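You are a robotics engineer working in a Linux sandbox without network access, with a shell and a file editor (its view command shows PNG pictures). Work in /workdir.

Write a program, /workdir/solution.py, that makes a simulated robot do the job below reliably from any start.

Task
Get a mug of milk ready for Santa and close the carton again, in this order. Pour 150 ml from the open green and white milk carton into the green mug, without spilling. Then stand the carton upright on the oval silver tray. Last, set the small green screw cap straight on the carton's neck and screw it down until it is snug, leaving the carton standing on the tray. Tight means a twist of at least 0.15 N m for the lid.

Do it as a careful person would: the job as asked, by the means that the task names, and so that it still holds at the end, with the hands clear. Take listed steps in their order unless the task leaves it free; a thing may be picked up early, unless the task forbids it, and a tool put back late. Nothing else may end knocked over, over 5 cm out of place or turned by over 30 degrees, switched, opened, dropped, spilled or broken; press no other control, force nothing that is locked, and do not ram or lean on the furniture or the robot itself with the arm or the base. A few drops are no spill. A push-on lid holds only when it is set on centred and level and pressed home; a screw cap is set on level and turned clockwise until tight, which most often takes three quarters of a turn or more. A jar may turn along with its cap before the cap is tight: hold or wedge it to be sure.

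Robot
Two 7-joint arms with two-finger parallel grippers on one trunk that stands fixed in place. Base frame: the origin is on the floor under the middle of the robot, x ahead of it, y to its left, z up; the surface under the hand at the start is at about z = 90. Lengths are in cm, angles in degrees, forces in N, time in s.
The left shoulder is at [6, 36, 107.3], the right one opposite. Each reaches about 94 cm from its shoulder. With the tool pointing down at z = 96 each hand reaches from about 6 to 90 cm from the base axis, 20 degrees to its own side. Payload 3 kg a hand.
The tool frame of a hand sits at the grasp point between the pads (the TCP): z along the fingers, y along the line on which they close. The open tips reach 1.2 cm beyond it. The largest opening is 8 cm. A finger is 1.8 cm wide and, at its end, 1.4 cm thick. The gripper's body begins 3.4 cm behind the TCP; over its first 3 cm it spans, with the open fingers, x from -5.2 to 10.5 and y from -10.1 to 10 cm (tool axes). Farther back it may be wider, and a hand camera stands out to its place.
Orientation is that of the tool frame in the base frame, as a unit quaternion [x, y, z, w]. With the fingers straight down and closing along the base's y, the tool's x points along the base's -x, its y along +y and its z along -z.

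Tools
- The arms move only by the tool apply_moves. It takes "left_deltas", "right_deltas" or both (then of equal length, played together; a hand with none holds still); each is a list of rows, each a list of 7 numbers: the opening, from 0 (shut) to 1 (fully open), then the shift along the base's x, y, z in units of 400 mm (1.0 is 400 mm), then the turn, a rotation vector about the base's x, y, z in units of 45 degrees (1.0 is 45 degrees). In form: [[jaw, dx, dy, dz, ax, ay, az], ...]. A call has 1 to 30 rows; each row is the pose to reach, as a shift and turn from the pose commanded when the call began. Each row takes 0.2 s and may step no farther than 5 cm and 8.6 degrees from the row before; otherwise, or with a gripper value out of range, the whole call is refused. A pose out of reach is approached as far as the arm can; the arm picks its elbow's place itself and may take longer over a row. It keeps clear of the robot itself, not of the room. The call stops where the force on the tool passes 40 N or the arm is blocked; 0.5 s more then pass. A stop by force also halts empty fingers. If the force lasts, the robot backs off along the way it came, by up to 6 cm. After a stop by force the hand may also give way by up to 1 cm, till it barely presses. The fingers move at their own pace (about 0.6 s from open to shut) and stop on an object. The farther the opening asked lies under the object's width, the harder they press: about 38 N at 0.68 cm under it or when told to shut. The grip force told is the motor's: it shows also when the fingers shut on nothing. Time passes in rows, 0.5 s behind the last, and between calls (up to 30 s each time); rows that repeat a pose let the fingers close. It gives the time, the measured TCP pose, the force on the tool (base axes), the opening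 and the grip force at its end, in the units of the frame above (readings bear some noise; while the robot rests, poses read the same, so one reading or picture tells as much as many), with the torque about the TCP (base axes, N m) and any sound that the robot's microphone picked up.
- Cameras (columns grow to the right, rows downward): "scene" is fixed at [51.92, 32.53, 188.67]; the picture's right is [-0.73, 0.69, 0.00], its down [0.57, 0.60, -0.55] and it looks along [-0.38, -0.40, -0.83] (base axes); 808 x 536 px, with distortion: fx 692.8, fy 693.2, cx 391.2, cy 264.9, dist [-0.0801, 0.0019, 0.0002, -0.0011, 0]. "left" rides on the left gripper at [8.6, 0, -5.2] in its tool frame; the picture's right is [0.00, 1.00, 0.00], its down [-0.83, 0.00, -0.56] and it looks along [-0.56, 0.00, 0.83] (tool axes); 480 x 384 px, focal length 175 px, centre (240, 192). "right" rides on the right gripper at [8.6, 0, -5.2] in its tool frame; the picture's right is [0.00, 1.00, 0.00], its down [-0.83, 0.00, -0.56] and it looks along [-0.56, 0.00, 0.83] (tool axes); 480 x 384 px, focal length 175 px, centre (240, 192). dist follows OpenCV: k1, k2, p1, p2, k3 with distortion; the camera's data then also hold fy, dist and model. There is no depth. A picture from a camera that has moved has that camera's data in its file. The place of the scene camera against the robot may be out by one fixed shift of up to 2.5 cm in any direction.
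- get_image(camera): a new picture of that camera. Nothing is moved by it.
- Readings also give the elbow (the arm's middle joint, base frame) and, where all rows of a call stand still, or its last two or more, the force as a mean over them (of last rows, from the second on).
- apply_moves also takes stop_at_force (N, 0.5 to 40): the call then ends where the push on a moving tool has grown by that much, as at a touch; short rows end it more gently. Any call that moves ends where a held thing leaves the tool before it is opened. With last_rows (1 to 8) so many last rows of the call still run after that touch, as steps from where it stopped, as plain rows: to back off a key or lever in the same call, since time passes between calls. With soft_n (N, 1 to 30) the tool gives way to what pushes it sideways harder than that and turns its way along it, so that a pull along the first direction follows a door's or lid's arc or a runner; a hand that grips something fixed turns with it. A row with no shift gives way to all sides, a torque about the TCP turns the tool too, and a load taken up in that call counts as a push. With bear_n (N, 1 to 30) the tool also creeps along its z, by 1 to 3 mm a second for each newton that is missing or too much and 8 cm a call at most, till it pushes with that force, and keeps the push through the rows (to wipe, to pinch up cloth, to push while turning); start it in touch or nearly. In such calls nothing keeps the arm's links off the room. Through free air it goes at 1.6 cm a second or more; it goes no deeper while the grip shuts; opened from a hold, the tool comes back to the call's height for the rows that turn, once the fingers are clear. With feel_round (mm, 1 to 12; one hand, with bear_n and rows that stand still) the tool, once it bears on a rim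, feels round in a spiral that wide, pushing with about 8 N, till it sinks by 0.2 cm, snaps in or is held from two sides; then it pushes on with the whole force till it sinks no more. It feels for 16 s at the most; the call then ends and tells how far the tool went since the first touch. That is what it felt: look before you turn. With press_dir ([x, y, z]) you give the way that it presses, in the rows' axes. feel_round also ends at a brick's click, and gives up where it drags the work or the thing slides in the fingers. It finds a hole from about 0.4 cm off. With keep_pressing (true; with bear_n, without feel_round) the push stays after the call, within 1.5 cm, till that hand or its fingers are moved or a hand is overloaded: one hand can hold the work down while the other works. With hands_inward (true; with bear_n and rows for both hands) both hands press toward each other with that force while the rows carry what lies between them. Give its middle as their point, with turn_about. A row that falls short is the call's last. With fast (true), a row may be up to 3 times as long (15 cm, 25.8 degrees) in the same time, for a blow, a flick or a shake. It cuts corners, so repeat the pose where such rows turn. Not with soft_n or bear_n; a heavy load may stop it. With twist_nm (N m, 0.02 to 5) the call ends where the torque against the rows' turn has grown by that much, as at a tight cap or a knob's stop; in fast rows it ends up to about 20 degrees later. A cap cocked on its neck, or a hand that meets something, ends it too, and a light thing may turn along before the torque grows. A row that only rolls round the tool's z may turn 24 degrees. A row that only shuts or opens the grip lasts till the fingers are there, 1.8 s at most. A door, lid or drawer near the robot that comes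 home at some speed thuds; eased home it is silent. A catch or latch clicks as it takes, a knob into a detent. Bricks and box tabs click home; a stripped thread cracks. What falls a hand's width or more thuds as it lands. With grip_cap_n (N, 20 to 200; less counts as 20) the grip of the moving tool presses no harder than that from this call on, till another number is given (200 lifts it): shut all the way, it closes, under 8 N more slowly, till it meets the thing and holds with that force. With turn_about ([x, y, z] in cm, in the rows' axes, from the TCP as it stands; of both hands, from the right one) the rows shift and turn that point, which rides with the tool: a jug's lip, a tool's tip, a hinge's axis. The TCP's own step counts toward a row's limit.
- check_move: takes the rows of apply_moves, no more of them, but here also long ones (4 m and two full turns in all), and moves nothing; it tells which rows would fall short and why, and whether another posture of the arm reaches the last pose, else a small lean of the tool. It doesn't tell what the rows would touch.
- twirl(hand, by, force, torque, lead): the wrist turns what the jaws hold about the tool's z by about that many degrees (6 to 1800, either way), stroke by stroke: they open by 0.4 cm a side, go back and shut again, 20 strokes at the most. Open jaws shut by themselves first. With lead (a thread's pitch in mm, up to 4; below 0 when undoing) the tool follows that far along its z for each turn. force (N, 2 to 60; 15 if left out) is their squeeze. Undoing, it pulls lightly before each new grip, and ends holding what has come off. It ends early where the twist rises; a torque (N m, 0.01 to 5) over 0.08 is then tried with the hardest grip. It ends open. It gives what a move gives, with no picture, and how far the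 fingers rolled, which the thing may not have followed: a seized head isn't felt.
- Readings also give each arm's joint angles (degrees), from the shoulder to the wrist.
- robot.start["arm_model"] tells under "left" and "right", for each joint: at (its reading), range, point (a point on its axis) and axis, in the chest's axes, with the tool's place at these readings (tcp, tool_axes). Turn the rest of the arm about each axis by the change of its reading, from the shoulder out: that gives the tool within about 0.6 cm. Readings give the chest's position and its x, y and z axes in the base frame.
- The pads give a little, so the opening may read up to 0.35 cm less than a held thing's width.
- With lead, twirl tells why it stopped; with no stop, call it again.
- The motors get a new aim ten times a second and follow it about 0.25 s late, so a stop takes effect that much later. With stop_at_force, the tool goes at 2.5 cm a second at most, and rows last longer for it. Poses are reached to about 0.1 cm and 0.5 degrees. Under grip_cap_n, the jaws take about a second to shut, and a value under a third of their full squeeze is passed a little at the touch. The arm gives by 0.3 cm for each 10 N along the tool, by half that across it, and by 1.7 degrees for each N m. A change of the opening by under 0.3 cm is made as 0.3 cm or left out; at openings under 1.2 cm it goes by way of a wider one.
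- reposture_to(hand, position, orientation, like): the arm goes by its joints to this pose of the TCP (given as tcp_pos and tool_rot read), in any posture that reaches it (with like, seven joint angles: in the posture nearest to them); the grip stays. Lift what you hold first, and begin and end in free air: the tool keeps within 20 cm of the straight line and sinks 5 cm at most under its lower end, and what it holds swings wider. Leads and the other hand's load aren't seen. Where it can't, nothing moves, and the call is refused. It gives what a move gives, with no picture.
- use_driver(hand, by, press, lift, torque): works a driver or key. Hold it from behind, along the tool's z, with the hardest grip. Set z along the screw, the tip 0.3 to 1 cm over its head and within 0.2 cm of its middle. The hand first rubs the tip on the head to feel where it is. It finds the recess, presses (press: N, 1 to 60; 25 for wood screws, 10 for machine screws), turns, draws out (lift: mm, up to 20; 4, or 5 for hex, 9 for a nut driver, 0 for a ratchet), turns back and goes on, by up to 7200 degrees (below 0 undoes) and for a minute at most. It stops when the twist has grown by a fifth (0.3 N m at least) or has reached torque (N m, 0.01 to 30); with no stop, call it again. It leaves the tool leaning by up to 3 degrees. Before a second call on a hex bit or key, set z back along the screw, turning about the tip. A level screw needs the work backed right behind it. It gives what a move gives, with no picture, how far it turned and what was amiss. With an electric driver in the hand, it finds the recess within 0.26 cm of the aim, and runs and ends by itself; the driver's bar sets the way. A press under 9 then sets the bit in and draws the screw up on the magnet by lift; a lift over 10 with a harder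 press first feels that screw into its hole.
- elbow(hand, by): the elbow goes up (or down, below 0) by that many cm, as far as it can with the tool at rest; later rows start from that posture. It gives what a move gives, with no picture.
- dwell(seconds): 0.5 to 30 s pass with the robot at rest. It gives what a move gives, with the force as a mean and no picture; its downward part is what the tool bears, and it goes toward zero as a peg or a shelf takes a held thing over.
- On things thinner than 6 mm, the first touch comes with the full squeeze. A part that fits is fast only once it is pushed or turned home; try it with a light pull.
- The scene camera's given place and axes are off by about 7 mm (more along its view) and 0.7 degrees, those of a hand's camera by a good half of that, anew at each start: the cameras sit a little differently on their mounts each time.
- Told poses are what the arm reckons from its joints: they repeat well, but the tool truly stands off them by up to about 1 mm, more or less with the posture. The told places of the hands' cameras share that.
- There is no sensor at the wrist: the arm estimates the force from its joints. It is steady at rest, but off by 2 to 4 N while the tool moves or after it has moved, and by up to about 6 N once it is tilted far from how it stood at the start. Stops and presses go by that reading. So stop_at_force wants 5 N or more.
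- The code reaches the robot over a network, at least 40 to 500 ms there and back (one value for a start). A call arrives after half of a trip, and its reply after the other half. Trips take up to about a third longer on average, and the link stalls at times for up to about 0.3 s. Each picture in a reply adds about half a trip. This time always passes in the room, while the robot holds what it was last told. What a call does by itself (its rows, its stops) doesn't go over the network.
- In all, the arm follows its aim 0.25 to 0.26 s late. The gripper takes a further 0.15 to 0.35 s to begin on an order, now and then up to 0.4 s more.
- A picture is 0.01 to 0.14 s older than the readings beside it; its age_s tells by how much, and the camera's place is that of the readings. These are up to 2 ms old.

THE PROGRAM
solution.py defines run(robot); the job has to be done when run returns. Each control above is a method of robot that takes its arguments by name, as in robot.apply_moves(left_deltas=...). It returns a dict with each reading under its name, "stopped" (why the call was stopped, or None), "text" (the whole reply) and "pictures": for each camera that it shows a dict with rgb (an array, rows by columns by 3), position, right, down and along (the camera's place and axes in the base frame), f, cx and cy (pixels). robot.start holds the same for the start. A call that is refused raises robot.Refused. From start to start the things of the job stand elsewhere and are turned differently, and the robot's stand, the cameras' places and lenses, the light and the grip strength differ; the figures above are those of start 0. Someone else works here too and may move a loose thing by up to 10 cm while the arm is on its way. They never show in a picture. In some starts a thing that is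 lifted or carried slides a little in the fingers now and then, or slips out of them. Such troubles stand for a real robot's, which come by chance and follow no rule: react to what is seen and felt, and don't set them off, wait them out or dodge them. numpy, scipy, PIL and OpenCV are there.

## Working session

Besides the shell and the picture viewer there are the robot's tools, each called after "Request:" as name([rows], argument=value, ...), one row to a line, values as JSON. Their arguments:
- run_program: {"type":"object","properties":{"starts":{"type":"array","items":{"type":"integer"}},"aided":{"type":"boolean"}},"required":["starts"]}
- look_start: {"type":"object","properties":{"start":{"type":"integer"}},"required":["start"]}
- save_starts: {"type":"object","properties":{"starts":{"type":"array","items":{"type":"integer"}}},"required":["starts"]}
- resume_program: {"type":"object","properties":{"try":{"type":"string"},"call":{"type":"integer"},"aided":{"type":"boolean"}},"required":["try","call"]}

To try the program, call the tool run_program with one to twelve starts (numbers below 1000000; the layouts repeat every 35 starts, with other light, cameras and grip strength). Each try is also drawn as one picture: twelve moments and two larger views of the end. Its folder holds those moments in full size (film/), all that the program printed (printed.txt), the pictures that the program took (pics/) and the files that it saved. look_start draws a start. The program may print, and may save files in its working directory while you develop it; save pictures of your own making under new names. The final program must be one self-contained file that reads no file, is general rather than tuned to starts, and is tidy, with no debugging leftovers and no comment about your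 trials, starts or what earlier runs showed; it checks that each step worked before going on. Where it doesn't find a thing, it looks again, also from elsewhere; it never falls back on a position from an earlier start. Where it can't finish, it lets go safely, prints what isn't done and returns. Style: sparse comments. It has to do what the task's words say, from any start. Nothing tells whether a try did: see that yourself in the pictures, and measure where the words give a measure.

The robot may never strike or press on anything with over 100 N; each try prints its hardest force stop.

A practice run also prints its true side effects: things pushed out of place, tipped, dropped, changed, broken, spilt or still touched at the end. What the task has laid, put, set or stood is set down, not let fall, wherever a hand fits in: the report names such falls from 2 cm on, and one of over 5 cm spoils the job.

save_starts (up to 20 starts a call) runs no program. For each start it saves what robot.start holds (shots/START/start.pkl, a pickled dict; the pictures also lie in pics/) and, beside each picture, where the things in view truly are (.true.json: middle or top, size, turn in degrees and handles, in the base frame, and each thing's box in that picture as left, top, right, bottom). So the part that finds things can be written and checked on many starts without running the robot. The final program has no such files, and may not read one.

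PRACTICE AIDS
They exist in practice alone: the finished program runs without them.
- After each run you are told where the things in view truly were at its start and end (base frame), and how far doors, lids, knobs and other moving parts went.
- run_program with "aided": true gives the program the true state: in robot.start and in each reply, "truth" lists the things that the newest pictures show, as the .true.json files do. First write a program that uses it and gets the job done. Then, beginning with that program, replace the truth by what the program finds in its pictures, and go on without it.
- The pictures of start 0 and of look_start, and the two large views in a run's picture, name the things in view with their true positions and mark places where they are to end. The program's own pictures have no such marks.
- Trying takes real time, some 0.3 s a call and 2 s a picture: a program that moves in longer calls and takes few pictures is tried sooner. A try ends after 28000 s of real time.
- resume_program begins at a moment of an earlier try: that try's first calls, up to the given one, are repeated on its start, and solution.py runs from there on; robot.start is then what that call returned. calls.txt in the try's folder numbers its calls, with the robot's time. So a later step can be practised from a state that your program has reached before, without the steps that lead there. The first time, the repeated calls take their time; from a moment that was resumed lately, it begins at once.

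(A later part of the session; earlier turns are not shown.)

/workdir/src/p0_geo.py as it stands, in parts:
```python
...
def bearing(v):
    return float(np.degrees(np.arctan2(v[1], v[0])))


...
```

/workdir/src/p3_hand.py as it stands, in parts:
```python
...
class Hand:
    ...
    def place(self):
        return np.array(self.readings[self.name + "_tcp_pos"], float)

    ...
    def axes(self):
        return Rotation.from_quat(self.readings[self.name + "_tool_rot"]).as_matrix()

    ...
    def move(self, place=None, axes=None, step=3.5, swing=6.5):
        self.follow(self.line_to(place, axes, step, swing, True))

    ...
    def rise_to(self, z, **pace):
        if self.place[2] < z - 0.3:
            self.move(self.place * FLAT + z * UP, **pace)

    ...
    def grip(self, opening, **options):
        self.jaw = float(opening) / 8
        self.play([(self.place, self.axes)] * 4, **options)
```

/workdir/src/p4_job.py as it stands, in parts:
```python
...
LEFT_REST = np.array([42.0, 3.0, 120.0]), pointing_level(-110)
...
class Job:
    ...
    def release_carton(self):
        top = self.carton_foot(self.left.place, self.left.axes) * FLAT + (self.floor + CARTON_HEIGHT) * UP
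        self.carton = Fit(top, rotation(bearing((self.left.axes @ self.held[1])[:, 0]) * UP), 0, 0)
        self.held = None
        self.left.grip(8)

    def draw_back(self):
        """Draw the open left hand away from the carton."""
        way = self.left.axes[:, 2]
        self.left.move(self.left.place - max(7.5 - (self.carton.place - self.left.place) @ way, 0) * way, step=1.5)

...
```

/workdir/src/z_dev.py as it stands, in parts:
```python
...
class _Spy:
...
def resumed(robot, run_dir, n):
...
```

View /workdir/v/a.png

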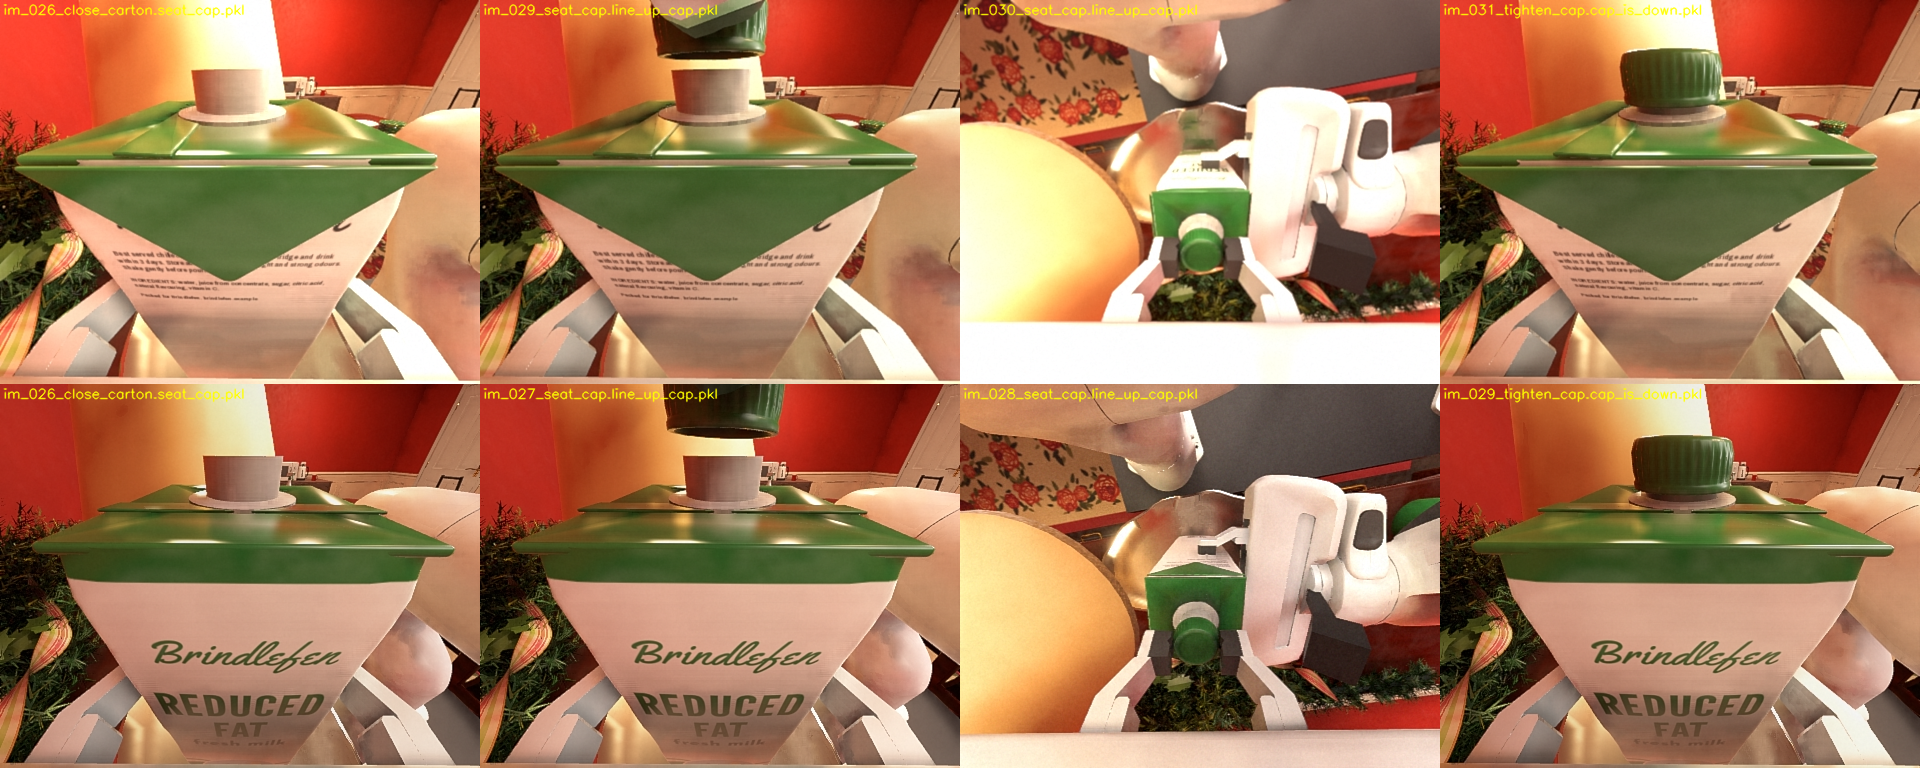

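```bash
cd /workdir; cat build.sh; wc -l src/*.py; cat src/p4_job.py
```

```text
#!/bin/bash
# build.sh dev [extra files] | final
cd /workdir
if [ "$1" = final ]; then cat src/p[0-9]_*.py | grep -v '#dev$' > solution.py; else shift; cat src/p[0-9]_*.py src/z_dev.py "$@" > solution.py; fi
python3 -m py_compile solution.py
   47 src/base0.py
   83 src/c1.py
   20 src/e1.py
   40 src/e2.py
   21 src/e3.py
   34 src/e4.py
   20 src/e5.py
   41 src/e6.py
   10 src/e7.py
   15 src/e8.py
   18 src/e9.py
   93 src/p0_geo.py
  242 src/p1_view.py
  271 src/p2_things.py
   97 src/p3_hand.py
  659 src/p4_job.py
   10 src/x1.py
   17 src/x2.py
    3 src/x_nopour.py
   41 src/x_weigh.py
   70 src/z_dev.py
 1852 total


# ---------------------------------------------------------------- the job

WANTED, LEEWAY = 150.0, 8.0
TWIST = 0.3
LEFT_SHOULDER = np.array([6.0, 36.0, 0.0])
CARRY_HEIGHT = TABLE + 13
POUR_DEPTH, HOLD_DEPTH, GRIP_INSET = 7.8, 8.4, 0.6
FIRST_TILT, LAST_TILT, LIP_SHORT = 45.0, 118.0, 1.5
TRAY_OFFSET, HOLD_SIDE = 2.0, -100.0
CAP_HEADING, PICK_HEADING, CAP_LEAN, CAP_CLEARANCE = 170.0, 210.0, 14.0, 7.0
SEATED, SCREWED_DOWN = -0.3, -0.6

TABLE_LOOKOUTS = [(31, 2, 145), (31, 14, 143), (31, -8, 143), (38, 4, 140)]
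TRAY_LOOKOUTS = [(33, -35, 146), (38, -44, 146), (31, -26, 146)]
CAP_LOOKOUTS = [(31, -20, 138), (31, -8, 138), (38, -36, 140), (24, -40, 140)]
MUG_LOOKOUTS = [(-6, -14, 136), (-10, -6, 142), (0, -20, 140)]
LEFT_REST = np.array([42.0, 3.0, 120.0]), pointing_level(-110)
RIGHT_REST = np.array([38.0, -28.0, 135.0]), pointing_down(240)

# Spheres that fill a hand, in the tool frame: x, y, z, radius.
HAND_BULK = np.array([(x, y, -5.0, 1.7) for x in (-3.5, 0) for y in (-8.4, -4, 0, 4, 8.4)]
                     + [(0, y, z, 1.1) for y, z in ((-2.9, 0), (2.9, 0), (-3.6, -2), (3.6, -2))]
                     + [(8.4, 0, -5.4, 2.3), (4.5, 0, -6.5, 2.3)] + [(0, 0, z, 5.0) for z in (-12, -18, -24)])


def side_near(carton, wanted):
    return wanted + wrap(bearing(carton.axes[:, 0]) - wanted, 90)


def pour_pose(mug, side, tilt, mouth):
    """The left hand's pose for a tilt of the carton, given its mouth in the tool frame."""
    ahead, onward = heading(side), heading(side - 90)
    axes = frame(ahead, UP * cos(tilt) + onward * sin(tilt))
    lowest = np.interp(tilt, (FIRST_TILT, 65), (CARRY_HEIGHT, MUG_RIM - 2))
    height = max(lowest + CARTON_HEIGHT * cos(tilt) + 2.55 * sin(tilt), MUG_RIM + 4.5)
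    lip = mug * FLAT - (LIP_SHORT + 0.15 * max(0, 60 - tilt)) * onward - 0.6 * ahead + height * UP
    return lip - LIP * (onward * cos(tilt) - UP * sin(tilt)) - axes @ mouth, axes


def watch_poses(mug, side):
    """A pose on the way to the watch over the mug, and the watch itself."""
    gaze, across = heading(side + 150), heading(side + 60)
    axes = frame(gaze * sin(25) - UP * cos(25) + 0.25 * across, across)
    place = mug - 8.5 * gaze + 11 * UP - axes @ CAMERA_PLACE
    return (place - 8 * gaze + 15 * UP, axes), (place, axes)


def cap_grasp(turn):
    """The right hand's offset from the foot of the lying cap, and its axes."""
    return 1.48 * UP + 0.1 * heading(turn), pointing_down(turn) @ rotation([0, CAP_LEAN, 0])


def trend(times, values):
    """The last value and the slope of a line through the samples that one stray sample does not upset."""
    t, v = np.array(times), np.array(values)
    a, b = np.triu_indices(len(t), 1)
    slope = np.median((v[b] - v[a]) / (t[b] - t[a]))
    return np.median(v + slope * (t[-1] - t)), slope


class Job:
    def __init__(self, robot):
        self.robot, self.readings = robot, dict(robot.start)
        self.left, self.right = (Hand(robot, self.readings, name) for name in ("left", "right"))
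        self.carton = self.mug = self.handle = self.tray = self.cap = None
        self.held = self.held_cap = self.cap_turn = None
        self.side = self.watch = None
        self.tilt = self.poured = 0.0
        self.gauge = Gauge()
        self.floor = TABLE

    # ---- finding things

    def find_tray(self):
        for eye in TRAY_LOOKOUTS:
            self.right.move(*looking_down(eye))
            view = self.right.look()
            self.tray = fit_tray(view, view.origin, 20)
            if self.tray:
                return
        raise Trouble("the tray was not found")

    def survey(self):
        self.left.rise_to(135)
        for eye in TABLE_LOOKOUTS:
            self.left.move(*looking_down(eye))
            view = self.left.look()
            self.carton, mug = find_carton(view), fit_mug(view, view.origin, 30)
            if mug is not None:
                self.left.move(*looking_down(mug * FLAT + 131 * UP))
                view = self.left.look()
                if self.see_mug(view, mug):
                    self.handle = find_handle(view, self.mug)
            if self.carton and self.mug is not None:
                return
        raise Trouble("the mug was not found" if self.carton else "the carton was not found")

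    def see_mug(self, view, guess):
        mug = fit_mug(view, guess, 13)
        self.mug = self.mug if mug is None else mug
        return mug is not None

    def see_carton(self, view):
        fit = standing_carton(view, self.carton.place, bearing(self.carton.axes[:, 0]))
        self.carton = fit or self.carton
        return fit is not None

    def expect_carton(self):
        if not self.see_carton(self.left.look()):
            raise Lost("the carton is not where it was")

    def see_held_carton(self):
        """Update where the carton sits in the left hand."""
        place, axes = self.left.place, self.left.axes
        if self.left.opening < CARTON_WIDTH - 1:
            raise Dropped("the carton slipped out of the hand")
        mouth, attitude = self.held
        fit = held_carton(self.left.look(), place + axes @ mouth, axes @ attitude, axes)
        if fit:
            self.held = (fit.place - place) @ axes, axes.T @ fit.axes
        if not fit or norm(self.held[0] - mouth) > .3: log('SLID' if fit else 'HELD UNSEEN', self.held[0], self.held[1][:, 2], self.tilt)  #dev

    # ---- handling the carton

    def grip_carton(self):
        self.left.grip(0)
        if abs(self.left.opening - CARTON_WIDTH) > 0.6:
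            self.left.grip(8)
            raise Lost("the fingers missed the carton")
        place, axes = self.left.place, self.left.axes
        self.held = (self.carton.place - place) @ axes, axes.T @ self.carton.axes

    def carton_foot(self, place, axes):
        mouth, attitude = self.held
        return place + axes @ (mouth - CARTON_HEIGHT * attitude[:, 2])

    def carton_gap(self):
        return self.carton_foot(self.left.place, self.left.axes)[2] - self.floor

    def raise_carton(self):
        self.left.rise_to(self.left.place[2] + CARRY_HEIGHT - self.floor - self.carton_gap(), step=2)
        self.see_held_carton()

    def has_slid(self, by):
        return self.held[0][0] < POUR_DEPTH - by

    def carry_carton(self, spot, side):
        axes = pointing_level(side)
        self.left.move(spot * FLAT + CARRY_HEIGHT * UP - self.carton_foot(0, axes), axes, step=2.5, swing=4)
        self.see_held_carton()

    def lower_carton(self):
        """Lower the upright carton until it stands. Returns how far over the expected floor that is."""
        if self.carton_gap() > 3.0 and self.left.touch_down(self.carton_gap() - 2.5, 0.5, 15):
            return self.carton_gap()
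        for _ in range(3):
            if self.left.touch_down(max(self.carton_gap(), 0) + 0.8, 0.25, 8):
                return self.carton_gap()
        raise Trouble("the carton found nothing to stand on")

    def release_carton(self):
        top = self.carton_foot(self.left.place, self.left.axes) * FLAT + (self.floor + CARTON_HEIGHT) * UP
        self.carton = Fit(top, rotation(bearing((self.left.axes @ self.held[1])[:, 0]) * UP), 0, 0)
        self.held = None
        self.left.grip(8)

    def draw_back(self):
        """Draw the open left hand away from the carton."""
        way = self.left.axes[:, 2]
        self.left.move(self.left.place - max(7.5 - (self.carton.place - self.left.place) @ way, 0) * way, step=1.5)

    def leave_carton(self):
        self.release_carton()
        self.draw_back()
        self.left.move(*LEFT_REST)

    def close_in(self, side, depth, inset, stages):
        """Bring the level hand round the carton, by stages of (back, up) from its top, and grip it."""
        for back, up in stages:
            side = side_near(self.carton, side)
            self.left.move(self.carton.place - back * heading(side) + up * UP, pointing_level(side))
            self.expect_carton()
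        side, top = side_near(self.carton, side), self.carton.place
        self.left.move(top - 6.5 * heading(side) - depth * UP, pointing_level(side))
        view = self.left.look()
        if neck_from_side(view, top) is None and not standing_carton(view, top, side, 0.3):
            raise Lost("the carton is not where it was")
        self.left.move(top - inset * heading(side) - depth * UP, step=1.5)
        self.grip_carton()

    def can_take_from(self, side):
        top, way = self.carton.place, heading(side)
        stages = [top - back * way + up * UP for back, up in ((12, 12), (12, 4), (9, -8), (0, -8))]
        return (side < bearing(top - LEFT_SHOULDER) - 22
                and self.left.reaches([(place, pointing_level(side)) for place in stages]))

    def turn_carton(self, wanted):
        """Turn the carton on its spot so that a side faces the arm."""
        side = wanted
        for up in (14, 4):
            side = side_near(self.carton, side)
            self.left.move(self.carton.place + up * UP, pointing_down(side - 90))
            self.expect_carton()
        self.left.move(self.carton.place - 2.9 * UP, pointing_down(side_near(self.carton, side) - 90), step=1.5)
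        self.grip_carton()
        self.left.move(self.left.place + 0.6 * UP)
        self.left.move(axes=pointing_down(wanted - 90), swing=4)
        self.lower_carton()
        self.release_carton()
        self.left.move(self.left.place + 14 * UP)
        self.expect_carton()

    def take_carton(self):
        side = side_near(self.carton, -95)
        if not self.can_take_from(side):
            side = np.clip(bearing(self.carton.place - LEFT_SHOULDER) - 55, -130, -100)
            self.turn_carton(side)
        self.left.move(self.carton.place - 10 * heading(side) + 14 * UP, pointing_level(side))
        self.close_in(side, POUR_DEPTH, GRIP_INSET, [(10, 7), (7, -2)])
        for _ in range(6):
            self.left.move(self.left.place + 3 * UP, step=1)
            self.see_held_carton()
            if not self.has_slid(0.8):
                self.raise_carton()
                if not self.has_slid(1.5):
                    return
            self.lower_carton()
            self.release_carton()
            self.left.move(self.left.place * FLAT + (self.carton.place[2] - POUR_DEPTH) * UP, step=1)
            self.grip_carton()
        raise Trouble("the carton keeps sliding in the fingers")

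    def fetch_carton(self):
        self.right.rise_to(137)
        self.find_tray()
        for _ in range(5):
            self.survey()
            try:
                self.take_carton()
                return
            except (Lost, Dropped):
                self.held = None
                self.left.grip(8)
                self.draw_back()
        raise Trouble("the carton could not be picked up")

    # ---- pouring

    def bring_to_mug(self):
        """Hold the carton beside the mug, from a side that both arms reach and that is clear of the handle."""
        easiest = np.clip(-90 - self.mug[1], -115, -88)
        for shift in sorted(range(-36, 37, 3), key=abs):
            side = easiest + shift
            if self.handle is not None and abs(wrap(self.handle - side - 132)) < 27:
                continue
            poses = [pour_pose(self.mug, side, tilt, self.held[0]) for tilt in (0, 40, 70, 90, 105)]
            if not self.left.reaches(poses):
                continue
            self.left.move(*poses[0], step=2.5, swing=4)
            self.see_held_carton()
            self.side = side
            self.tilt_to(FIRST_TILT)
            if self.right.reaches([RIGHT_REST, *watch_poses(self.mug, side)]):
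                log('side', side, shift, self.mug, self.handle)  #dev
                return
            log('right cannot', side)  #dev
            self.tilt_to(0)
        raise Trouble("the mug is out of reach")

    def tilt_to(self, tilt, swing=3.0):
        count = row_count(0, tilt - self.tilt, 1, swing)
        tilts = self.tilt + (tilt - self.tilt) * (eased(count) if count > 3 else np.arange(1, count + 1) / count)
        poses = [pour_pose(self.mug, self.side, t, self.held[0]) for t in tilts]
        self.tilt = tilt
        self.left.follow(self.left.line_to(*poses[0], 3.5, 7, False) + poses[1:])

    def take_up_watch(self):
        self.right.move(*RIGHT_REST)
        mug, self.watch = self.mug, watch_poses(self.mug, self.side)
        for pose in self.watch:
            self.right.move(*pose)
            view = self.right.look()
            if not self.see_mug(view, mug) or norm(self.mug - mug) > 1.2:
                self.mug = mug
                raise Lost("the mug is not where it was")
        self.gauge.aim(view, self.mug)

    def leave_mug(self):
        if self.tilt > FIRST_TILT:
            self.tilt_to(FIRST_TILT)
        if self.watch:
            near, self.watch = self.watch[0], None
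            self.right.move(*near)
            self.right.move(*RIGHT_REST)
        if self.tilt > 0:
            self.tilt_to(0)

    def find_mug_again(self):
        for eye in MUG_LOOKOUTS:
            pose = looking_down(self.mug * FLAT + eye)
            if self.right.reaches([pose]):
                self.right.move(*pose)
                if self.see_mug(self.right.look(), self.mug):
                    self.right.move(*RIGHT_REST)
                    return
        raise Trouble("the mug was not found again")

    def look_into_mug(self):
        view = self.right.look()
        if not self.gauge.in_place(view):
            raise Lost("the mug is not where it was")
        return view

    def let_out(self, volume):
        """Tilt on by as much as lets that many more ml over the lip."""
        if self.tilt >= LAST_TILT:
            raise Trouble("the carton is empty")
        self.tilt_to(np.clip(tilt_keeping(kept_at(self.tilt) - volume), self.tilt - 4, self.tilt + 5), swing=1.5)

    def await_milk(self):
        """Tilt in steps until milk falls into the mug."""
        view = self.look_into_mug()
        before = self.gauge.volume(view)
        while True:
            last, tilt = view, self.tilt
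            if before == 0:
                self.gauge.take_as_empty(view)
            self.let_out(20 if before else 35)
            view = self.look_into_mug()
            splashed, volume = self.gauge.splashed(last, view), self.gauge.volume(view)
            log('wait', self.tilt, self.gauge.q2, volume, self.gauge.q, self.gauge.q3)  #dev
            if splashed or volume > before + 4:
                return
            if self.tilt > 70 and self.tilt // 5 != tilt // 5:
                self.see_held_carton()

    def run_milk(self):
        """Keep the milk running, ever more slowly, until it is about to reach the mark."""
        times, volumes, view, dry_tilt = [], [], None, self.tilt
        while kept_at(dry_tilt) - kept_at(self.tilt) < WANTED + 90:
            times.append(self.readings["time"])
            last, view = view, self.look_into_mug()
            volumes.append(self.gauge.volume(view))
            if last and not any(volumes) and not self.gauge.splashed(last, view):
                dry_tilt = self.tilt
            period, volume, rate = 1.0, volumes[-1], 2.0
            if len(times) > 2:
                period = times[-1] - times[-2]
                recent = max(4, int(4.5 / period) + 1)
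                volume, rate = trend(times[-recent:], volumes[-recent:])
            log('flow', self.tilt, volumes[-1], volume, rate, self.gauge.q, self.gauge.q3)  #dev
            wanted_rate = np.clip((WANTED - volume) / 6, 2.5, 6)
            if volume + wanted_rate * period >= WANTED:
                return
            self.let_out((2 * wanted_rate - max(rate, 0)) * period)
        raise Trouble("the level in the mug does not rise as it should")

    def stop_milk(self):
        self.tilt_to(max(min(tilt_keeping(kept_at(self.tilt) + 110), self.tilt - 3), FIRST_TILT), swing=4)

    def fill_mug(self):
        for _ in range(4):
            try:
                self.await_milk()
                self.run_milk()
            finally:
                self.stop_milk()
            self.left.note(self.robot.dwell(seconds=3))
            self.poured = self.gauge.volume(self.look_into_mug())
            log('rest', self.tilt, self.poured, self.gauge.q)  #dev
            if self.poured > WANTED - LEEWAY:
                return
        raise Trouble(f"the mug holds only about {self.poured:.0f} ml")

    def pour(self):
        for _ in range(5):
            self.bring_to_mug()
            if self.has_slid(3):
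                self.leave_mug()
                self.put_carton_back()
                self.fetch_carton()
                continue
            try:
                self.take_up_watch()
                self.fill_mug()
            except Lost:
                self.leave_mug()
                self.find_mug_again()
                continue
            self.leave_mug()
            excess = ", which is too much" if self.poured > WANTED + 2 * LEEWAY else ""
            print(f"The mug holds about {self.poured:.0f} ml{excess}.")
            return
        raise Trouble("the mug does not stay in its place")

    # ---- the tray

    def tray_spot(self):
        """A little off the tray's middle, on the robot's side, where the hands have room."""
        middle, length = self.tray
        return (middle + TRAY_OFFSET * heading(90 + wrap(length - 90, 180))) * FLAT

    def tray_share(self, points):
        """How far out on the tray the points are: 0 in its middle, 1 on its rim."""
        middle, length = self.tray
        return np.linalg.norm((points - middle) @ rotation(length * UP) * FLAT / TRAY_HALVES, axis=-1)

    def see_tray(self, view):
        """Update the tray's place, and tell whether it has stayed where it was."""
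        tray, before = fit_tray(view, self.tray[0], 12), self.tray[0]
        log('tray', tray and tray[0] - before, fit_tray.q)  #dev
        self.tray = tray or self.tray
        return tray is not None and norm(tray[0] - before) < 1.5

    def stand_on_tray(self):
        for _ in range(4):
            self.find_tray()
            self.carry_carton(self.tray_spot() - 18 * heading(HOLD_SIDE), HOLD_SIDE)
            if self.see_tray(self.right.look()):
                self.carry_carton(self.tray_spot(), HOLD_SIDE)
                self.floor = TRAY_FLOOR
                gap = self.lower_carton()
                log('stood', gap)  #dev
                if abs(gap) < 0.6:
                    self.leave_carton()
                    return
                self.floor = TABLE
                self.raise_carton()
            self.carry_carton(self.tray_spot() - 28 * heading(HOLD_SIDE), HOLD_SIDE)
        raise Trouble("the carton did not come to stand on the tray")

    # ---- the cap

    def find_cap(self):
        for eye in CAP_LOOKOUTS:
            self.right.move(*looking_down(eye))
            view = self.right.look()
            self.see_tray(view)
            for floor in (TABLE, TRAY_FLOOR):
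                cap = lying_cap(view, view.origin * FLAT + floor * UP, 25)
                if cap is not None and (self.tray_share(cap) < 1) == (floor > TABLE):
                    self.cap = cap
                    return
        raise Trouble("the cap was not found")

    def room_for(self, turn):
        """The least gap between the hand at the cap and the carton, the mug and the tray's rim."""
        offset, axes = cap_grasp(turn)
        points, radii = self.cap + offset + HAND_BULK[:, :3] @ axes.T, HAND_BULK[:, 3]
        rim = self.tray[0] + (arc(0.95, 0.3) * TRAY_HALVES) @ rotation(self.tray[1] * UP).T
        posts = [(self.carton.place, 4.5), (self.mug, 6.0)] + [(point, 0.6) for point in rim]
        return min(np.min(np.linalg.norm((points - top) * FLAT, axis=1) - radii - radius, initial=9.0,
                          where=points[:, 2] - radii < top[2]) for top, radius in posts)

    def hover_over_cap(self, up, reach):
        offset, axes = cap_grasp(self.cap_turn)
        self.right.move(self.cap + offset + up * UP, axes)
        cap = lying_cap(self.right.look(), self.cap, reach)
        if cap is None:
            raise Lost("the cap is not where it was")
        self.cap = cap

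    def pick_cap(self, turn):
        """Pick the cap up with the hand at that heading, and tell whether the way down was free."""
        self.cap_turn = turn
        offset, axes = cap_grasp(turn)
        self.hover_over_cap(32, 3)
        if not self.right.reaches([(self.cap + offset + up * UP, axes) for up in (20, 10, 0)]):
            return False
        self.hover_over_cap(12, 2)
        self.right.grip(4.2)
        if self.right.touch_down(8.5, 0.5, 9):
            return False
        self.hover_over_cap(3.5, 1)
        self.right.move(self.cap + offset + 3.2 * UP)
        if self.right.touch_down(3.2, 0.5, 9):
            return False
        self.right.grip(0, grip_cap_n=20)
        self.held_cap = (self.cap - self.right.place) @ self.right.axes
        self.expect_cap()
        return True

    def fetch_cap(self):
        self.find_cap()
        log('cap', self.cap, [round(float(self.room_for(t)), 1) for t in range(165, 271, 15)])  #dev
        for turn in sorted(range(135, 361, 15), key=lambda turn: abs(turn - PICK_HEADING - 1)):
            if self.room_for(turn) > 1.0:
                if self.pick_cap(turn):
                    return
                log('blocked', turn)  #dev
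                self.right.rise_to(self.cap[2] + 34)
        raise Trouble("the hand finds no room to pick up the cap")

    def cap_foot(self):
        return self.right.place + self.right.axes @ self.held_cap

    def expect_cap(self):
        if abs(self.right.opening - 2 * CAP_RADIUS) > 0.45:
            raise Dropped("the cap is not in the fingers")

    def move_cap(self, foot, axes=None, **pace):
        axes = self.right.axes if axes is None else axes
        self.right.move(foot - axes @ self.held_cap, axes, **pace)
        self.expect_cap()

    def bring_cap(self):
        above = self.carton.place + CAP_CLEARANCE * UP
        self.move_cap(self.cap * FLAT + above[2] * UP)
        self.move_cap(above, cap_grasp(CAP_HEADING)[1])

    def find_carton_again(self):
        self.move_cap(self.carton.place + 18 * UP)
        view = self.right.look()
        for floor in (TRAY_FLOOR, TABLE):
            fit = find_carton(view, floor)
            if fit and (self.tray_share(fit.place) < 1) == (floor > TABLE):
                self.carton, self.floor = fit, floor
                break
        self.move_cap(self.carton.place + CAP_CLEARANCE * UP)

    def steady_carton(self):
        """Hold the carton where the left camera, as it sits on its mount, sees what is over the neck."""
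        higher = 0.8 * max(-self.left.mount[0], 0)
        farther = np.clip(self.left.mount[2], higher, 1.0)
        for _ in range(4):
            if not self.see_carton(self.right.look()):
                self.find_carton_again()
            try:
                self.close_in(HOLD_SIDE, HOLD_DEPTH - higher, GRIP_INSET + farther, [(16, 0), (9, -2)])
                return
            except Lost:
                self.draw_back()
                self.left.move(*LEFT_REST)
        raise Trouble("the carton could not be held on the tray")

    def line_up_cap(self, top):
        """Centre the cap just over the neck, as both cameras see it. Tells whether it was seen."""
        for _ in range(6):
            side_view, high_view = self.left.look(), self.right.look()
            seen = cap_from_side(side_view, top, self.cap_foot())
            if seen is None:
                return False
            sideways, gap, roll = seen
            across = cap_from_above(high_view, top, self.cap_foot() * FLAT + (top[2] + gap) * UP)
            ways = np.array([sight_axes(view, top)[:2, 1] for view in (side_view, high_view)])
            offset = np.r_[np.linalg.solve(ways, [sideways, across or 0]), gap]
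            log('line', sideways, across, gap, roll, cap_from_side.q)  #dev
            self.held_cap = (top + offset - self.right.place) @ self.right.axes
            roll *= gap > 0.25 and abs(roll) > 2
            if norm(offset[:2]) < 0.06 and gap < 0.5 and not roll:
                break
            level = rotation(-roll * sight_axes(side_view, top)[:, 0])
            self.move_cap(top + 0.3 * UP, level @ self.right.axes, step=0.5)
        return True

    def seat_cap(self):
        for attempt in range(5):
            if attempt % 2 == 0:
                self.move_cap(self.carton.place + 2.5 * UP, step=2)
                top = neck_from_side(self.left.look(), self.carton.place)
                log('neck', neck_from_side.q)  #dev
                if top is not None:
                    self.carton = self.carton._replace(place=top)
            self.move_cap(self.carton.place + (0.85 - 0.1 * attempt) * UP, step=0.7)
            if self.line_up_cap(self.carton.place):
                self.right.touch_down(1.2, 0.1, 6)
                log('height', (self.cap_foot()[2] - self.carton.place[2], 0))  #dev
                if self.cap_foot()[2] - self.carton.place[2] < SEATED:
                    return
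        raise Trouble("the cap would not go onto the neck")

    def cap_is_down(self):
        seen = cap_on_neck(self.left.look(), self.carton.place)
        log('height', seen, cap_on_neck.q)  #dev
        return seen is not None and seen[0] < SCREWED_DOWN and abs(seen[1]) <= 4

    def tighten_cap(self):
        grasp = self.cap_foot() * FLAT + (self.carton.place[2] + 0.95) * UP
        self.held_cap = None
        self.right.grip(4.0)
        self.right.move(grasp, pointing_down(bearing(self.right.axes[:, 0])), step=0.5, swing=4)
        self.right.grip(4.0, grip_cap_n=200)
        for _ in range(4):
            stopped = self.right.note(self.robot.twirl(hand="right", by=300, force=15, torque=TWIST, lead=3))
            log('twirl', stopped, self.readings['fingers rolled'], self.right.place - self.carton.place)  #dev
            self.right.grip(4.5)
            self.right.move(self.right.place * FLAT + (grasp[2] + 3) * UP, step=1)
            if self.cap_is_down() and stopped and "torque asked for" in stopped:
                self.right.rise_to(grasp[2] + 14)
                return
            self.right.move(grasp - 0.15 * UP, step=1)
        raise Trouble("the cap did not get tight")

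    def close_carton(self):
        for _ in range(5):
            try:
                self.fetch_cap()
                self.bring_cap()
                self.steady_carton()
                self.seat_cap()
                break
            except (Lost, Dropped):
                self.held_cap = None
                self.right.grip(8)
                self.right.rise_to(self.carton.place[2] + 12)
                if self.held:
                    self.leave_carton()
        else:
            raise Trouble("the cap could not be brought to the neck")
        self.tighten_cap()
        if self.floor > TABLE and self.tray_share(self.carton.place) < 0.55:
            self.leave_carton()
        else:
            self.right.move(*RIGHT_REST)
            self.raise_carton()
            self.stand_on_tray()

    # ---- giving up

    def put_carton_back(self):
        if self.held:
            if self.carton_gap() > 4:
                self.carry_carton(self.carton.place, HOLD_SIDE)
            self.lower_carton()
            self.leave_carton()

    def put_cap_back(self):
        if self.held_cap is not None:
            self.move_cap(self.cap * FLAT + self.cap_foot()[2] * UP, cap_grasp(self.cap_turn)[1])
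            self.move_cap(self.cap + 2 * UP)
            self.right.touch_down(2.5, 0.25, 6)
        self.right.grip(4.2)
        self.right.rise_to(128)

    def clear_neck(self):
        self.right.rise_to(128)

    def let_go(self):
        for step in (self.leave_mug, self.clear_neck, self.put_carton_back, self.put_cap_back):
            try:
                step()
            except (Trouble, self.robot.Refused) as trouble:
                print(f"While letting go: {trouble}.")


def run(robot):
    job = Job(robot)
    steps = [("pick up the carton", job.fetch_carton), ("pour the milk", job.pour),
             ("stand the carton on the tray", job.stand_on_tray), ("screw the cap on", job.close_carton)]
    for done, (_, step) in enumerate(steps):
        try:
            step()
        except (Trouble, robot.Refused) as trouble:
            print(f"Stopped: {trouble}. Not done: {', '.join(name for name, _ in steps[done:])}.")
            job.let_go()
            return
    print("Done.")
```

```bash
cd /workdir; cat src/p3_hand.py
```

```text
# ---------------------------------------------------------------- the hands

def looking_down(eye):
    axes = pointing_down(180) @ rotation([0, CAMERA_DIP, 0])
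    return np.asarray(eye, float) - axes @ CAMERA_PLACE, axes


def row_count(shift, turn, step, swing):
    return max(1, int(np.ceil(max(norm(shift) / step, norm(turn) / swing))))


def eased(count):
    """Shares of the way for a move that begins and ends gently, no step being over 1 / count."""
    if count < 2:
        return np.ones(1)
    speed = np.minimum(np.minimum(np.arange(1, count + 3), np.arange(count + 2, 0, -1)), 3)
    return np.cumsum(speed) / speed.sum()


class Hand:
    def __init__(self, robot, readings, name):
        self.robot, self.readings, self.name = robot, readings, name
        self.jaw = 1.0
        self.open_pictures = [robot.start["pictures"][name]]
        self.mount = find_mount(self.open_pictures)

    @property
    def place(self):
        return np.array(self.readings[self.name + "_tcp_pos"], float)

    @property
    def axes(self):
        return Rotation.from_quat(self.readings[self.name + "_tool_rot"]).as_matrix()

    @property
    def opening(self):
        return self.readings[self.name + "_gripper_width"]

    def note(self, reply):
        self.readings.update(reply)
        return reply["stopped"]

    def look(self):
        picture = self.robot.get_image(camera=self.name)["pictures"][self.name]
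        if self.opening > 7.97 and len(self.open_pictures) < 3:
            self.open_pictures.append(picture)
            self.mount = find_mount(self.open_pictures)
        return View(picture, self.place, self.axes, self.mount, self.opening)

    def rows(self, poses):
        place, axes = self.place, self.axes
        return {self.name + "_deltas": [
            [self.jaw, *((p - place) / 40).tolist(), *(turn_of(R @ axes.T) / 45).tolist()] for p, R in poses]}

    def reaches(self, poses):
        return "every row is in reach" in self.robot.check_move(**self.rows(poses))["text"]

    def play(self, poses, **options):
        """Go through the poses, one to a row. Returns why the hand was stopped, if it was."""
        for first in range(0, len(poses), 30):
            stopped = self.note(self.robot.apply_moves(**self.rows(poses[first:first + 30]), **options))
            if stopped and "left the tool" in stopped:
                raise Dropped(f"what the {self.name} hand held slipped out")
            if stopped:
                return stopped
        return None

    def line_to(self, place, axes, step, swing, ease):
        start, turned = self.place, self.axes
        shift = np.zeros(3) if place is None else place - start
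        turn = np.zeros(3) if axes is None else turn_of(axes @ turned.T)
        count = row_count(shift, turn, step, swing)
        shares = eased(count) if ease else np.arange(1, count + 1) / count
        return [(start + s * shift, rotation(s * turn) @ turned) for s in shares]

    def move(self, place=None, axes=None, step=3.5, swing=6.5):
        self.follow(self.line_to(place, axes, step, swing, True))

    def follow(self, poses):
        stopped = self.play(poses)
        place, axes = poses[-1]
        if stopped or norm(self.place - place) > 1.0 or norm(turn_of(self.axes @ axes.T)) > 4:
            raise Trouble(f"the {self.name} hand did not get where it should: {stopped or 'out of reach'}")

    def rise_to(self, z, **pace):
        if self.place[2] < z - 0.3:
            self.move(self.place * FLAT + z * UP, **pace)

    def touch_down(self, depth, step, force):
        """Go down until something is touched, and tell whether it was."""
        return bool(self.play(self.line_to(self.place - depth * UP, None, step, 5, False), stop_at_force=force))

    def grip(self, opening, **options):
        self.jaw = float(opening) / 8
        self.play([(self.place, self.axes)] * 4, **options)
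```

```bash
cd /workdir; ls runs/053_start1026; tail -25 runs/053_start1026/calls.txt | cut -c1-260; tail -20 runs/053_start1026/printed.txt | cut -c1-220; grep -n "CARTON_WIDTH\|CARTON_HEIGHT\|TRAY_FLOOR" src/p2_things.py src/p0_geo.py src/p1_view.py | head -8; cat src/z_dev.py src/x_nopour.py
```

```text
calls.txt
film
film.png
im_001_fetch_carton.find_tray.pkl
im_002_fetch_carton.survey.pkl
im_003_fetch_carton.survey.pkl
im_004_close_in.expect_carton.pkl
im_005_close_in.expect_carton.pkl
im_006_take_carton.close_in.pkl
im_007_take_carton.see_held_carton.pkl
im_008_raise_carton.see_held_carton.pkl
im_009_bring_to_mug.see_held_carton.pkl
im_010_pour.take_up_watch.pkl
im_011_pour.take_up_watch.pkl
im_012__quick.look_into_mug.pkl
im_013__quick.look_into_mug.pkl
im_014_stand_on_tray.find_tray.pkl
im_015_carry_carton.see_held_carton.pkl
im_016_run.stand_on_tray.pkl
im_017_carry_carton.see_held_carton.pkl
im_018_fetch_cap.find_cap.pkl
im_019_pick_cap.hover_over_cap.pkl
im_020_pick_cap.hover_over_cap.pkl
im_021_pick_cap.hover_over_cap.pkl
im_022_close_carton.steady_carton.pkl
im_023_close_in.expect_carton.pkl
im_024_close_in.expect_carton.pkl
im_025_steady_carton.close_in.pkl
im_026_close_carton.seat_cap.pkl
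im_027_seat_cap.line_up_cap.pkl
im_028_seat_cap.line_up_cap.pkl
im_029_seat_cap.line_up_cap.pkl
im_030_seat_cap.line_up_cap.pkl
im_031_tighten_cap.cap_is_down.pkl
log.txt
pics
printed.txt
solution.py
73 120.4 s get_image
74 121.9 s apply_moves
75 122.0 s get_image
76 123.8 s apply_moves
77 126.2 s apply_moves
78 127.8 s apply_moves
79 127.9 s get_image
80 129.6 s apply_moves
81 129.6 s get_image
82 129.8 s get_image
83 131.2 s apply_moves
84 131.3 s get_image
85 131.5 s get_image
86 134.5 s apply_moves
87 136.1 s apply_moves
88 137.9 s apply_moves
89 139.2 s apply_moves
90 166.7 s twirl
91 168.1 s apply_moves
92 169.9 s apply_moves
93 170.0 s get_image
94 171.8 s apply_moves
95 173.6 s apply_moves
96 175.4 s apply_moves
97 178.6 s apply_moves
The mug holds about 0 ml.
Done.
src/p2_things.py:8:CARTON_HEIGHT = 23.23
src/p2_things.py:9:CARTON_WIDTH = 6.7
src/p2_things.py:57:    middle = view.origin * FLAT + (floor + CARTON_HEIGHT) * UP
src/p2_things.py:80:TRAY_FLOOR, TRAY_RIM, TRAY_HALVES = TABLE + 1.93, TABLE + 3.2, np.array([16.25, 10.6, 1.0])
src/p2_things.py:224:    back = np.linspace(-ROOF, CARTON_HEIGHT, 200)
src/p2_things.py:225:    wet = CARTON_WIDTH / 2 - LIP + back * (cos(tilt) / sin(tilt))[..., None]
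src/p2_things.py:226:    return CARTON_WIDTH * np.ptp(back) * np.clip(wet, 0, CARTON_WIDTH).mean(-1)


import pickle, sys, traceback
np.set_printoptions(precision=2, suppress=True, linewidth=220)
_log = []; _job = []; _n = [0]; _views = []
def _fmt(a):
    if isinstance(a, (float, np.floating)): return f'{a:.2f}'
    if isinstance(a, (tuple, list)): return '(' + ' '.join(map(_fmt, a)) + ')'
    return str(a)
def log(*a):
    open('log.txt', 'a').write(f"{_job[0].readings['time']:.1f} " + ' '.join(map(_fmt, a)) + '\n')
_init = Job.__init__
def _init2(self, robot): _job.append(self); _init(self, robot)
Job.__init__ = _init2
_look = Hand.look
def _look2(self):
    v = _look(self); _n[0] += 1
    names = [f.name for f in traceback.extract_stack()[:-1] if f.name != 'g']
    tag = '.'.join(names[-2:])
    P = dict(v.picture); P['png'] = cv2.imencode('.png', P.pop('rgb'), [cv2.IMWRITE_PNG_COMPRESSION, 1])[1]
    P['state'] = {k: x for k, x in self.readings.items() if k not in ('pictures', 'truth', 'text', 'arm_model')}
    P['truth'] = dict(_T); P['hand'] = self.name; P['mount'] = self.mount; j = _job[0]
    P['job'] = {k: (tuple(x) if isinstance(x, tuple) else x) for k, x in vars(j).items() if k not in ('robot', 'readings', 'left', 'right', 'gauge')}; P['gauge'] = dict(vars(j.gauge), wall=None)
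    pickle.dump(P, open(f'im_{_n[0]:03d}_{tag}.pkl', 'wb'))
    return v
Hand.look = _look2
def _traced(name):
    f = getattr(Job, name)
    def g(self, *a, **k):
        try:
            r = f(self, *a, **k)
        except Trouble as e:
            if not hasattr(e, 'told'): e.told = 1; log('TROUBLE', name, repr(e), [x.lineno for x in traceback.extract_tb(e.__traceback__) if x.name != 'g'], self.left.place, self.right.place, self.left.opening, self.right.opening)
            raise
        if name == 'see_carton' and not r: log('UNSEEN', _n[0], fit_carton.q)
        if name in ('turn_carton', 'take_carton', 'await_milk', 'pick_cap', 'steady_carton', 'seat_cap', 'tighten_cap', 'stand_on_tray'): log('done', name, _n[0], self.tilt)
        return r
    setattr(Job, name, g)
for _k, _f in list(vars(Job).items()):
    if callable(_f) and not _k.startswith('_'): _traced(_k)
_T = {}
class _Spy:
    def __init__(s, r): s.r = r; s.start = r.start; s.Refused = r.Refused
    def __getattr__(s, k):
        def f(**a):
            r = getattr(s.r, k)(**a)
            for t in r.get('truth') or []:
                n = t['name']; j = _job[0]
                if n in ('milk carton', 'mug', 'silver tray', 'lid'):
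                    free = not (n == 'milk carton' and j.held) and not (n == 'lid' and j.held_cap is not None)
                    if n in _T and free and norm(np.array(t['centre']) - _T[n]['centre']) > .6: log('TRUTH', n, t['centre'], t['yaw'], t['tilt'])
                    _T[n] = t
            if r.get('stopped') and 'grown' not in r['stopped'] and k != 'twirl': log('STOP', r['stopped'][:110])
            return r
        return f
_run = run
def run(robot): _run(_Spy(robot))
def resumed(robot, run_dir, n):
    import glob
    fs = sorted(glob.glob(f'/workdir/runs/{run_dir}/im_*.pkl'))[:n]
    Ps = [pickle.load(open(f, 'rb')) for f in fs]
    j = Job.__new__(Job); _job.append(j)
    j.robot, j.readings = robot, dict(Ps[-1]['state']); j.readings.update(robot.start)
    for name in ('left', 'right'):
        h = Hand.__new__(Hand); h.robot, h.readings, h.name = robot, j.readings, name
        h.open_pictures = [0] * 3; h.mount = [P['mount'] for P in Ps if P['hand'] == name][-1]
        h.jaw = 1.0 if h.opening > 7.9 else 0.0
        setattr(j, name, h)
    vars(j).update(Ps[-1]['job']); j.carton = Fit(*j.carton); j.gauge = Gauge(); vars(j.gauge).update(Ps[-1].get('gauge', {}))
    return j
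def _quick(self):
    for t in (60, 70): self.tilt_to(t); self.look_into_mug()
Job.fill_mug = _quick
```

```bash
cd /workdir; cat > src/x_leave.py <<'EOF'
def run(robot):
    robot = _Spy(robot)
    j = resumed(robot, '053_start1026', 31)
    j.right.jaw = 4.5 / 8
    def tell(tag):
        r = robot.get_image(camera='left')
        t = [t for t in r['truth'] if t['name'] == 'milk carton']
        print(tag, t and (t[0]['centre'], t[0]['yaw'], t[0]['tilt']), j.left.place, bearing(j.left.axes[:, 2]), j.left.opening, j.readings['left_contact_force'], j.readings['left_torque'])
    tell('start')
    j.right.rise_to(j.carton.place[2] + 15); tell('risen')
    j.release_carton(); tell('released'); print(j.carton.place)
    j.left.move(j.left.place - 2 * j.left.axes[:, 2], step=1.5); tell('back2')
    j.draw_back(); tell('back')
    j.left.move(*LEFT_REST); tell('rest')
    r = robot.get_image(camera='scene'); print([ (t['centre'], t['yaw']) for t in r['truth'] if t['name'] == 'milk carton'])
EOF
./build.sh dev src/x_leave.py
```

```text
(no output)
```

Request:
resume_program(try="053_start1026", call=93, aided=true)

```text
start 1026: the program ran to its end; ended at 181 s after 12 calls; force stops 0; side effects: none; picture: runs/054_start1026/film.png
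truly, at the start (base frame, cm): milk carton middle [27.3, -6.7, 101.6], turned -104.0 degrees; mug middle [32.7, 18.7, 94.7], turned 151.0 degrees; silver tray middle [27.4, -38.8, 91.7], turned -80.0 degrees; fir garland middle [58.2, -45.2, 103.3], turned -90.0 degrees; table lamp middle [29.9, -59.8, 107.5], turned -90.0 degrees; berry sprig middle [40.9, -13.5, 92.7], turned -80.0 degrees
truly, at the end (base frame, cm): milk carton middle [27.4, -36.4, 103.6], turned -105.0 degrees; mug middle [32.7, 18.7, 94.7], turned 151.0 degrees; silver tray middle [27.4, -38.8, 91.7], turned -80.0 degrees; lid middle [27.4, -36.4, 115.0], turned -61.0 degrees; berry sprig middle [40.9, -13.5, 92.7], turned -80.0 degrees; table lamp middle [29.9, -59.8, 107.5], turned -90.0 degrees; left sideboard drawer middle [42.2, 1.4, 76.1], slid to 0.0 (shut 0.0, open 34.0)
truly, parts that move: left sideboard drawer slides from 0 (shut) to 340 (open) mm: 0 at the start, 0 to 0 on the way, 0 at the end; wide sideboard drawer slides from 0 (shut) to 340 (open) mm: 0 at the start, 0 to 0 on the way, 0 at the end
start ([27.0, -36.8, 103.6], -99.0, 0) [ 27.19 -35.43 107.54] -98.3136320622988 6.67 [3.4, 2.2, -1.8] [-0.08, 0.01, -0.2]
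risen ([27.0, -36.8, 103.6], -99.0, 0) [ 27.2  -35.43 107.54] -98.3136320622988 6.66 [4.9, 1.6, -0.7] [-0.02, -0.1, -0.38]
released ([27.4, -36.4, 103.6], -106.0, 0) [ 27.18 -35.45 107.54] -98.31398869912516 7.95 [2.9, 1.9, -1.0] [-0.08, -0.02, -0.3]
[ 26.98 -36.96 115.16]
back2 ([27.4, -36.4, 103.6], -105.0, 0) [ 27.41 -33.4  107.51] -98.3136320622988 7.96 [4.7, 1.9, -1.7] [-0.11, -0.06, -0.3]
back ([27.4, -36.4, 103.6], -105.0, 0) [ 28.03 -29.5  107.6 ] -98.3136320622988 7.96 [1.3, 0.6, -0.6] [-0.09, -0.11, -0.15]
rest ([27.4, -36.4, 103.6], -105.0, 0) [ 41.99   2.99 119.93] -110.14909540871209 7.96 [3.8, -0.1, 0.1] [-0.01, -0.18, -0.36]
[([27.4, -36.4, 103.6], -105.0)]
```

```bash
cd /workdir; cat > src/x_leave.py <<'EOF'
def run(robot):
    robot = _Spy(robot)
    j = resumed(robot, '053_start1026', 31)
    j.right.jaw = 4.5 / 8
    def tell(tag):
        r = robot.get_image(camera='left')
        t = [t for t in r['truth'] if t['name'] == 'milk carton']
        print(tag, t and (t[0]['centre'], t[0]['yaw'], t[0]['tilt']), j.left.place, bearing(j.left.axes[:, 2]), j.left.opening, j.readings['left_contact_force'], j.readings['left_torque'])
    tell('start')
    j.right.rise_to(j.carton.place[2] + 15); tell('risen')
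    for o in (6.6, 7.0, 7.4, 7.7, 8):
        j.left.grip(o); tell(o)
EOF
./build.sh dev src/x_leave.py
```

```text
(no output)
```

Request:
resume_program(try="053_start1026", call=93, aided=true)

```text
start 1026: the program ran to its end; ended at 181 s after 13 calls; force stops 0; side effects: none; picture: runs/055_start1026/film.png
truly, at the start (base frame, cm): milk carton middle [27.3, -6.7, 101.6], turned -104.0 degrees; mug middle [32.7, 18.7, 94.7], turned 151.0 degrees; silver tray middle [27.4, -38.8, 91.7], turned -80.0 degrees; fir garland middle [58.2, -45.2, 103.3], turned -90.0 degrees; table lamp middle [29.9, -59.8, 107.5], turned -90.0 degrees; berry sprig middle [40.9, -13.5, 92.7], turned -80.0 degrees
truly, at the end (base frame, cm): milk carton middle [27.3, -36.6, 103.6], turned -103.0 degrees; mug middle [32.7, 18.7, 94.7], turned 151.0 degrees; silver tray middle [27.4, -38.8, 91.7], turned -80.0 degrees; lid middle [27.3, -36.6, 115.0], turned -59.0 degrees; table lamp middle [29.9, -59.8, 107.5], turned -90.0 degrees; berry sprig middle [40.9, -13.5, 92.7], turned -80.0 degrees; fir garland middle [58.2, -45.2, 103.3], turned -90.0 degrees; wide sideboard drawer middle [41.7, -61.0, 75.9], slid to 0.0 (shut 0.0, open 34.0)
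truly, parts that move: wide sideboard drawer slides from 0 (shut) to 340 (open) mm: 0 at the start, 0 to 0 on the way, 0 at the end
start ([27.0, -36.8, 103.6], -99.0, 0) [ 27.19 -35.44 107.54] -98.3136320622988 6.67 [3.4, 2.2, -1.8] [-0.08, 0.01, -0.2]
risen ([27.0, -36.8, 103.6], -99.0, 0) [ 27.2  -35.44 107.54] -98.3136320622988 6.67 [5.0, 1.3, -0.2] [0.06, -0.08, -0.39]
6.6 ([27.0, -36.8, 103.6], -99.0, 0) [ 27.19 -35.44 107.54] -98.3136320622988 6.79 [5.1, 1.2, 0.0] [0.08, -0.08, -0.36]
7.0 ([27.0, -36.6, 103.6], -103.0, 1) [ 27.18 -35.45 107.54] -98.4281650445627 6.99 [5.8, 1.8, -0.2] [-0.04, -0.08, -0.34]
7.4 ([27.2, -36.6, 103.6], -103.0, 0) [ 27.19 -35.45 107.54] -98.26082553926554 7.4 [5.6, 1.8, -1.2] [-0.04, -0.05, -0.36]
7.7 ([27.3, -36.6, 103.6], -103.0, 0) [ 27.19 -35.45 107.54] -98.3136320622988 7.7 [4.9, 1.8, -0.9] [-0.04, -0.05, -0.35]
8 ([27.3, -36.6, 103.6], -103.0, 0) [ 27.19 -35.45 107.54] -98.3136320622988 8.0 [4.9, 1.8, -1.0] [-0.04, -0.05, -0.35]
```

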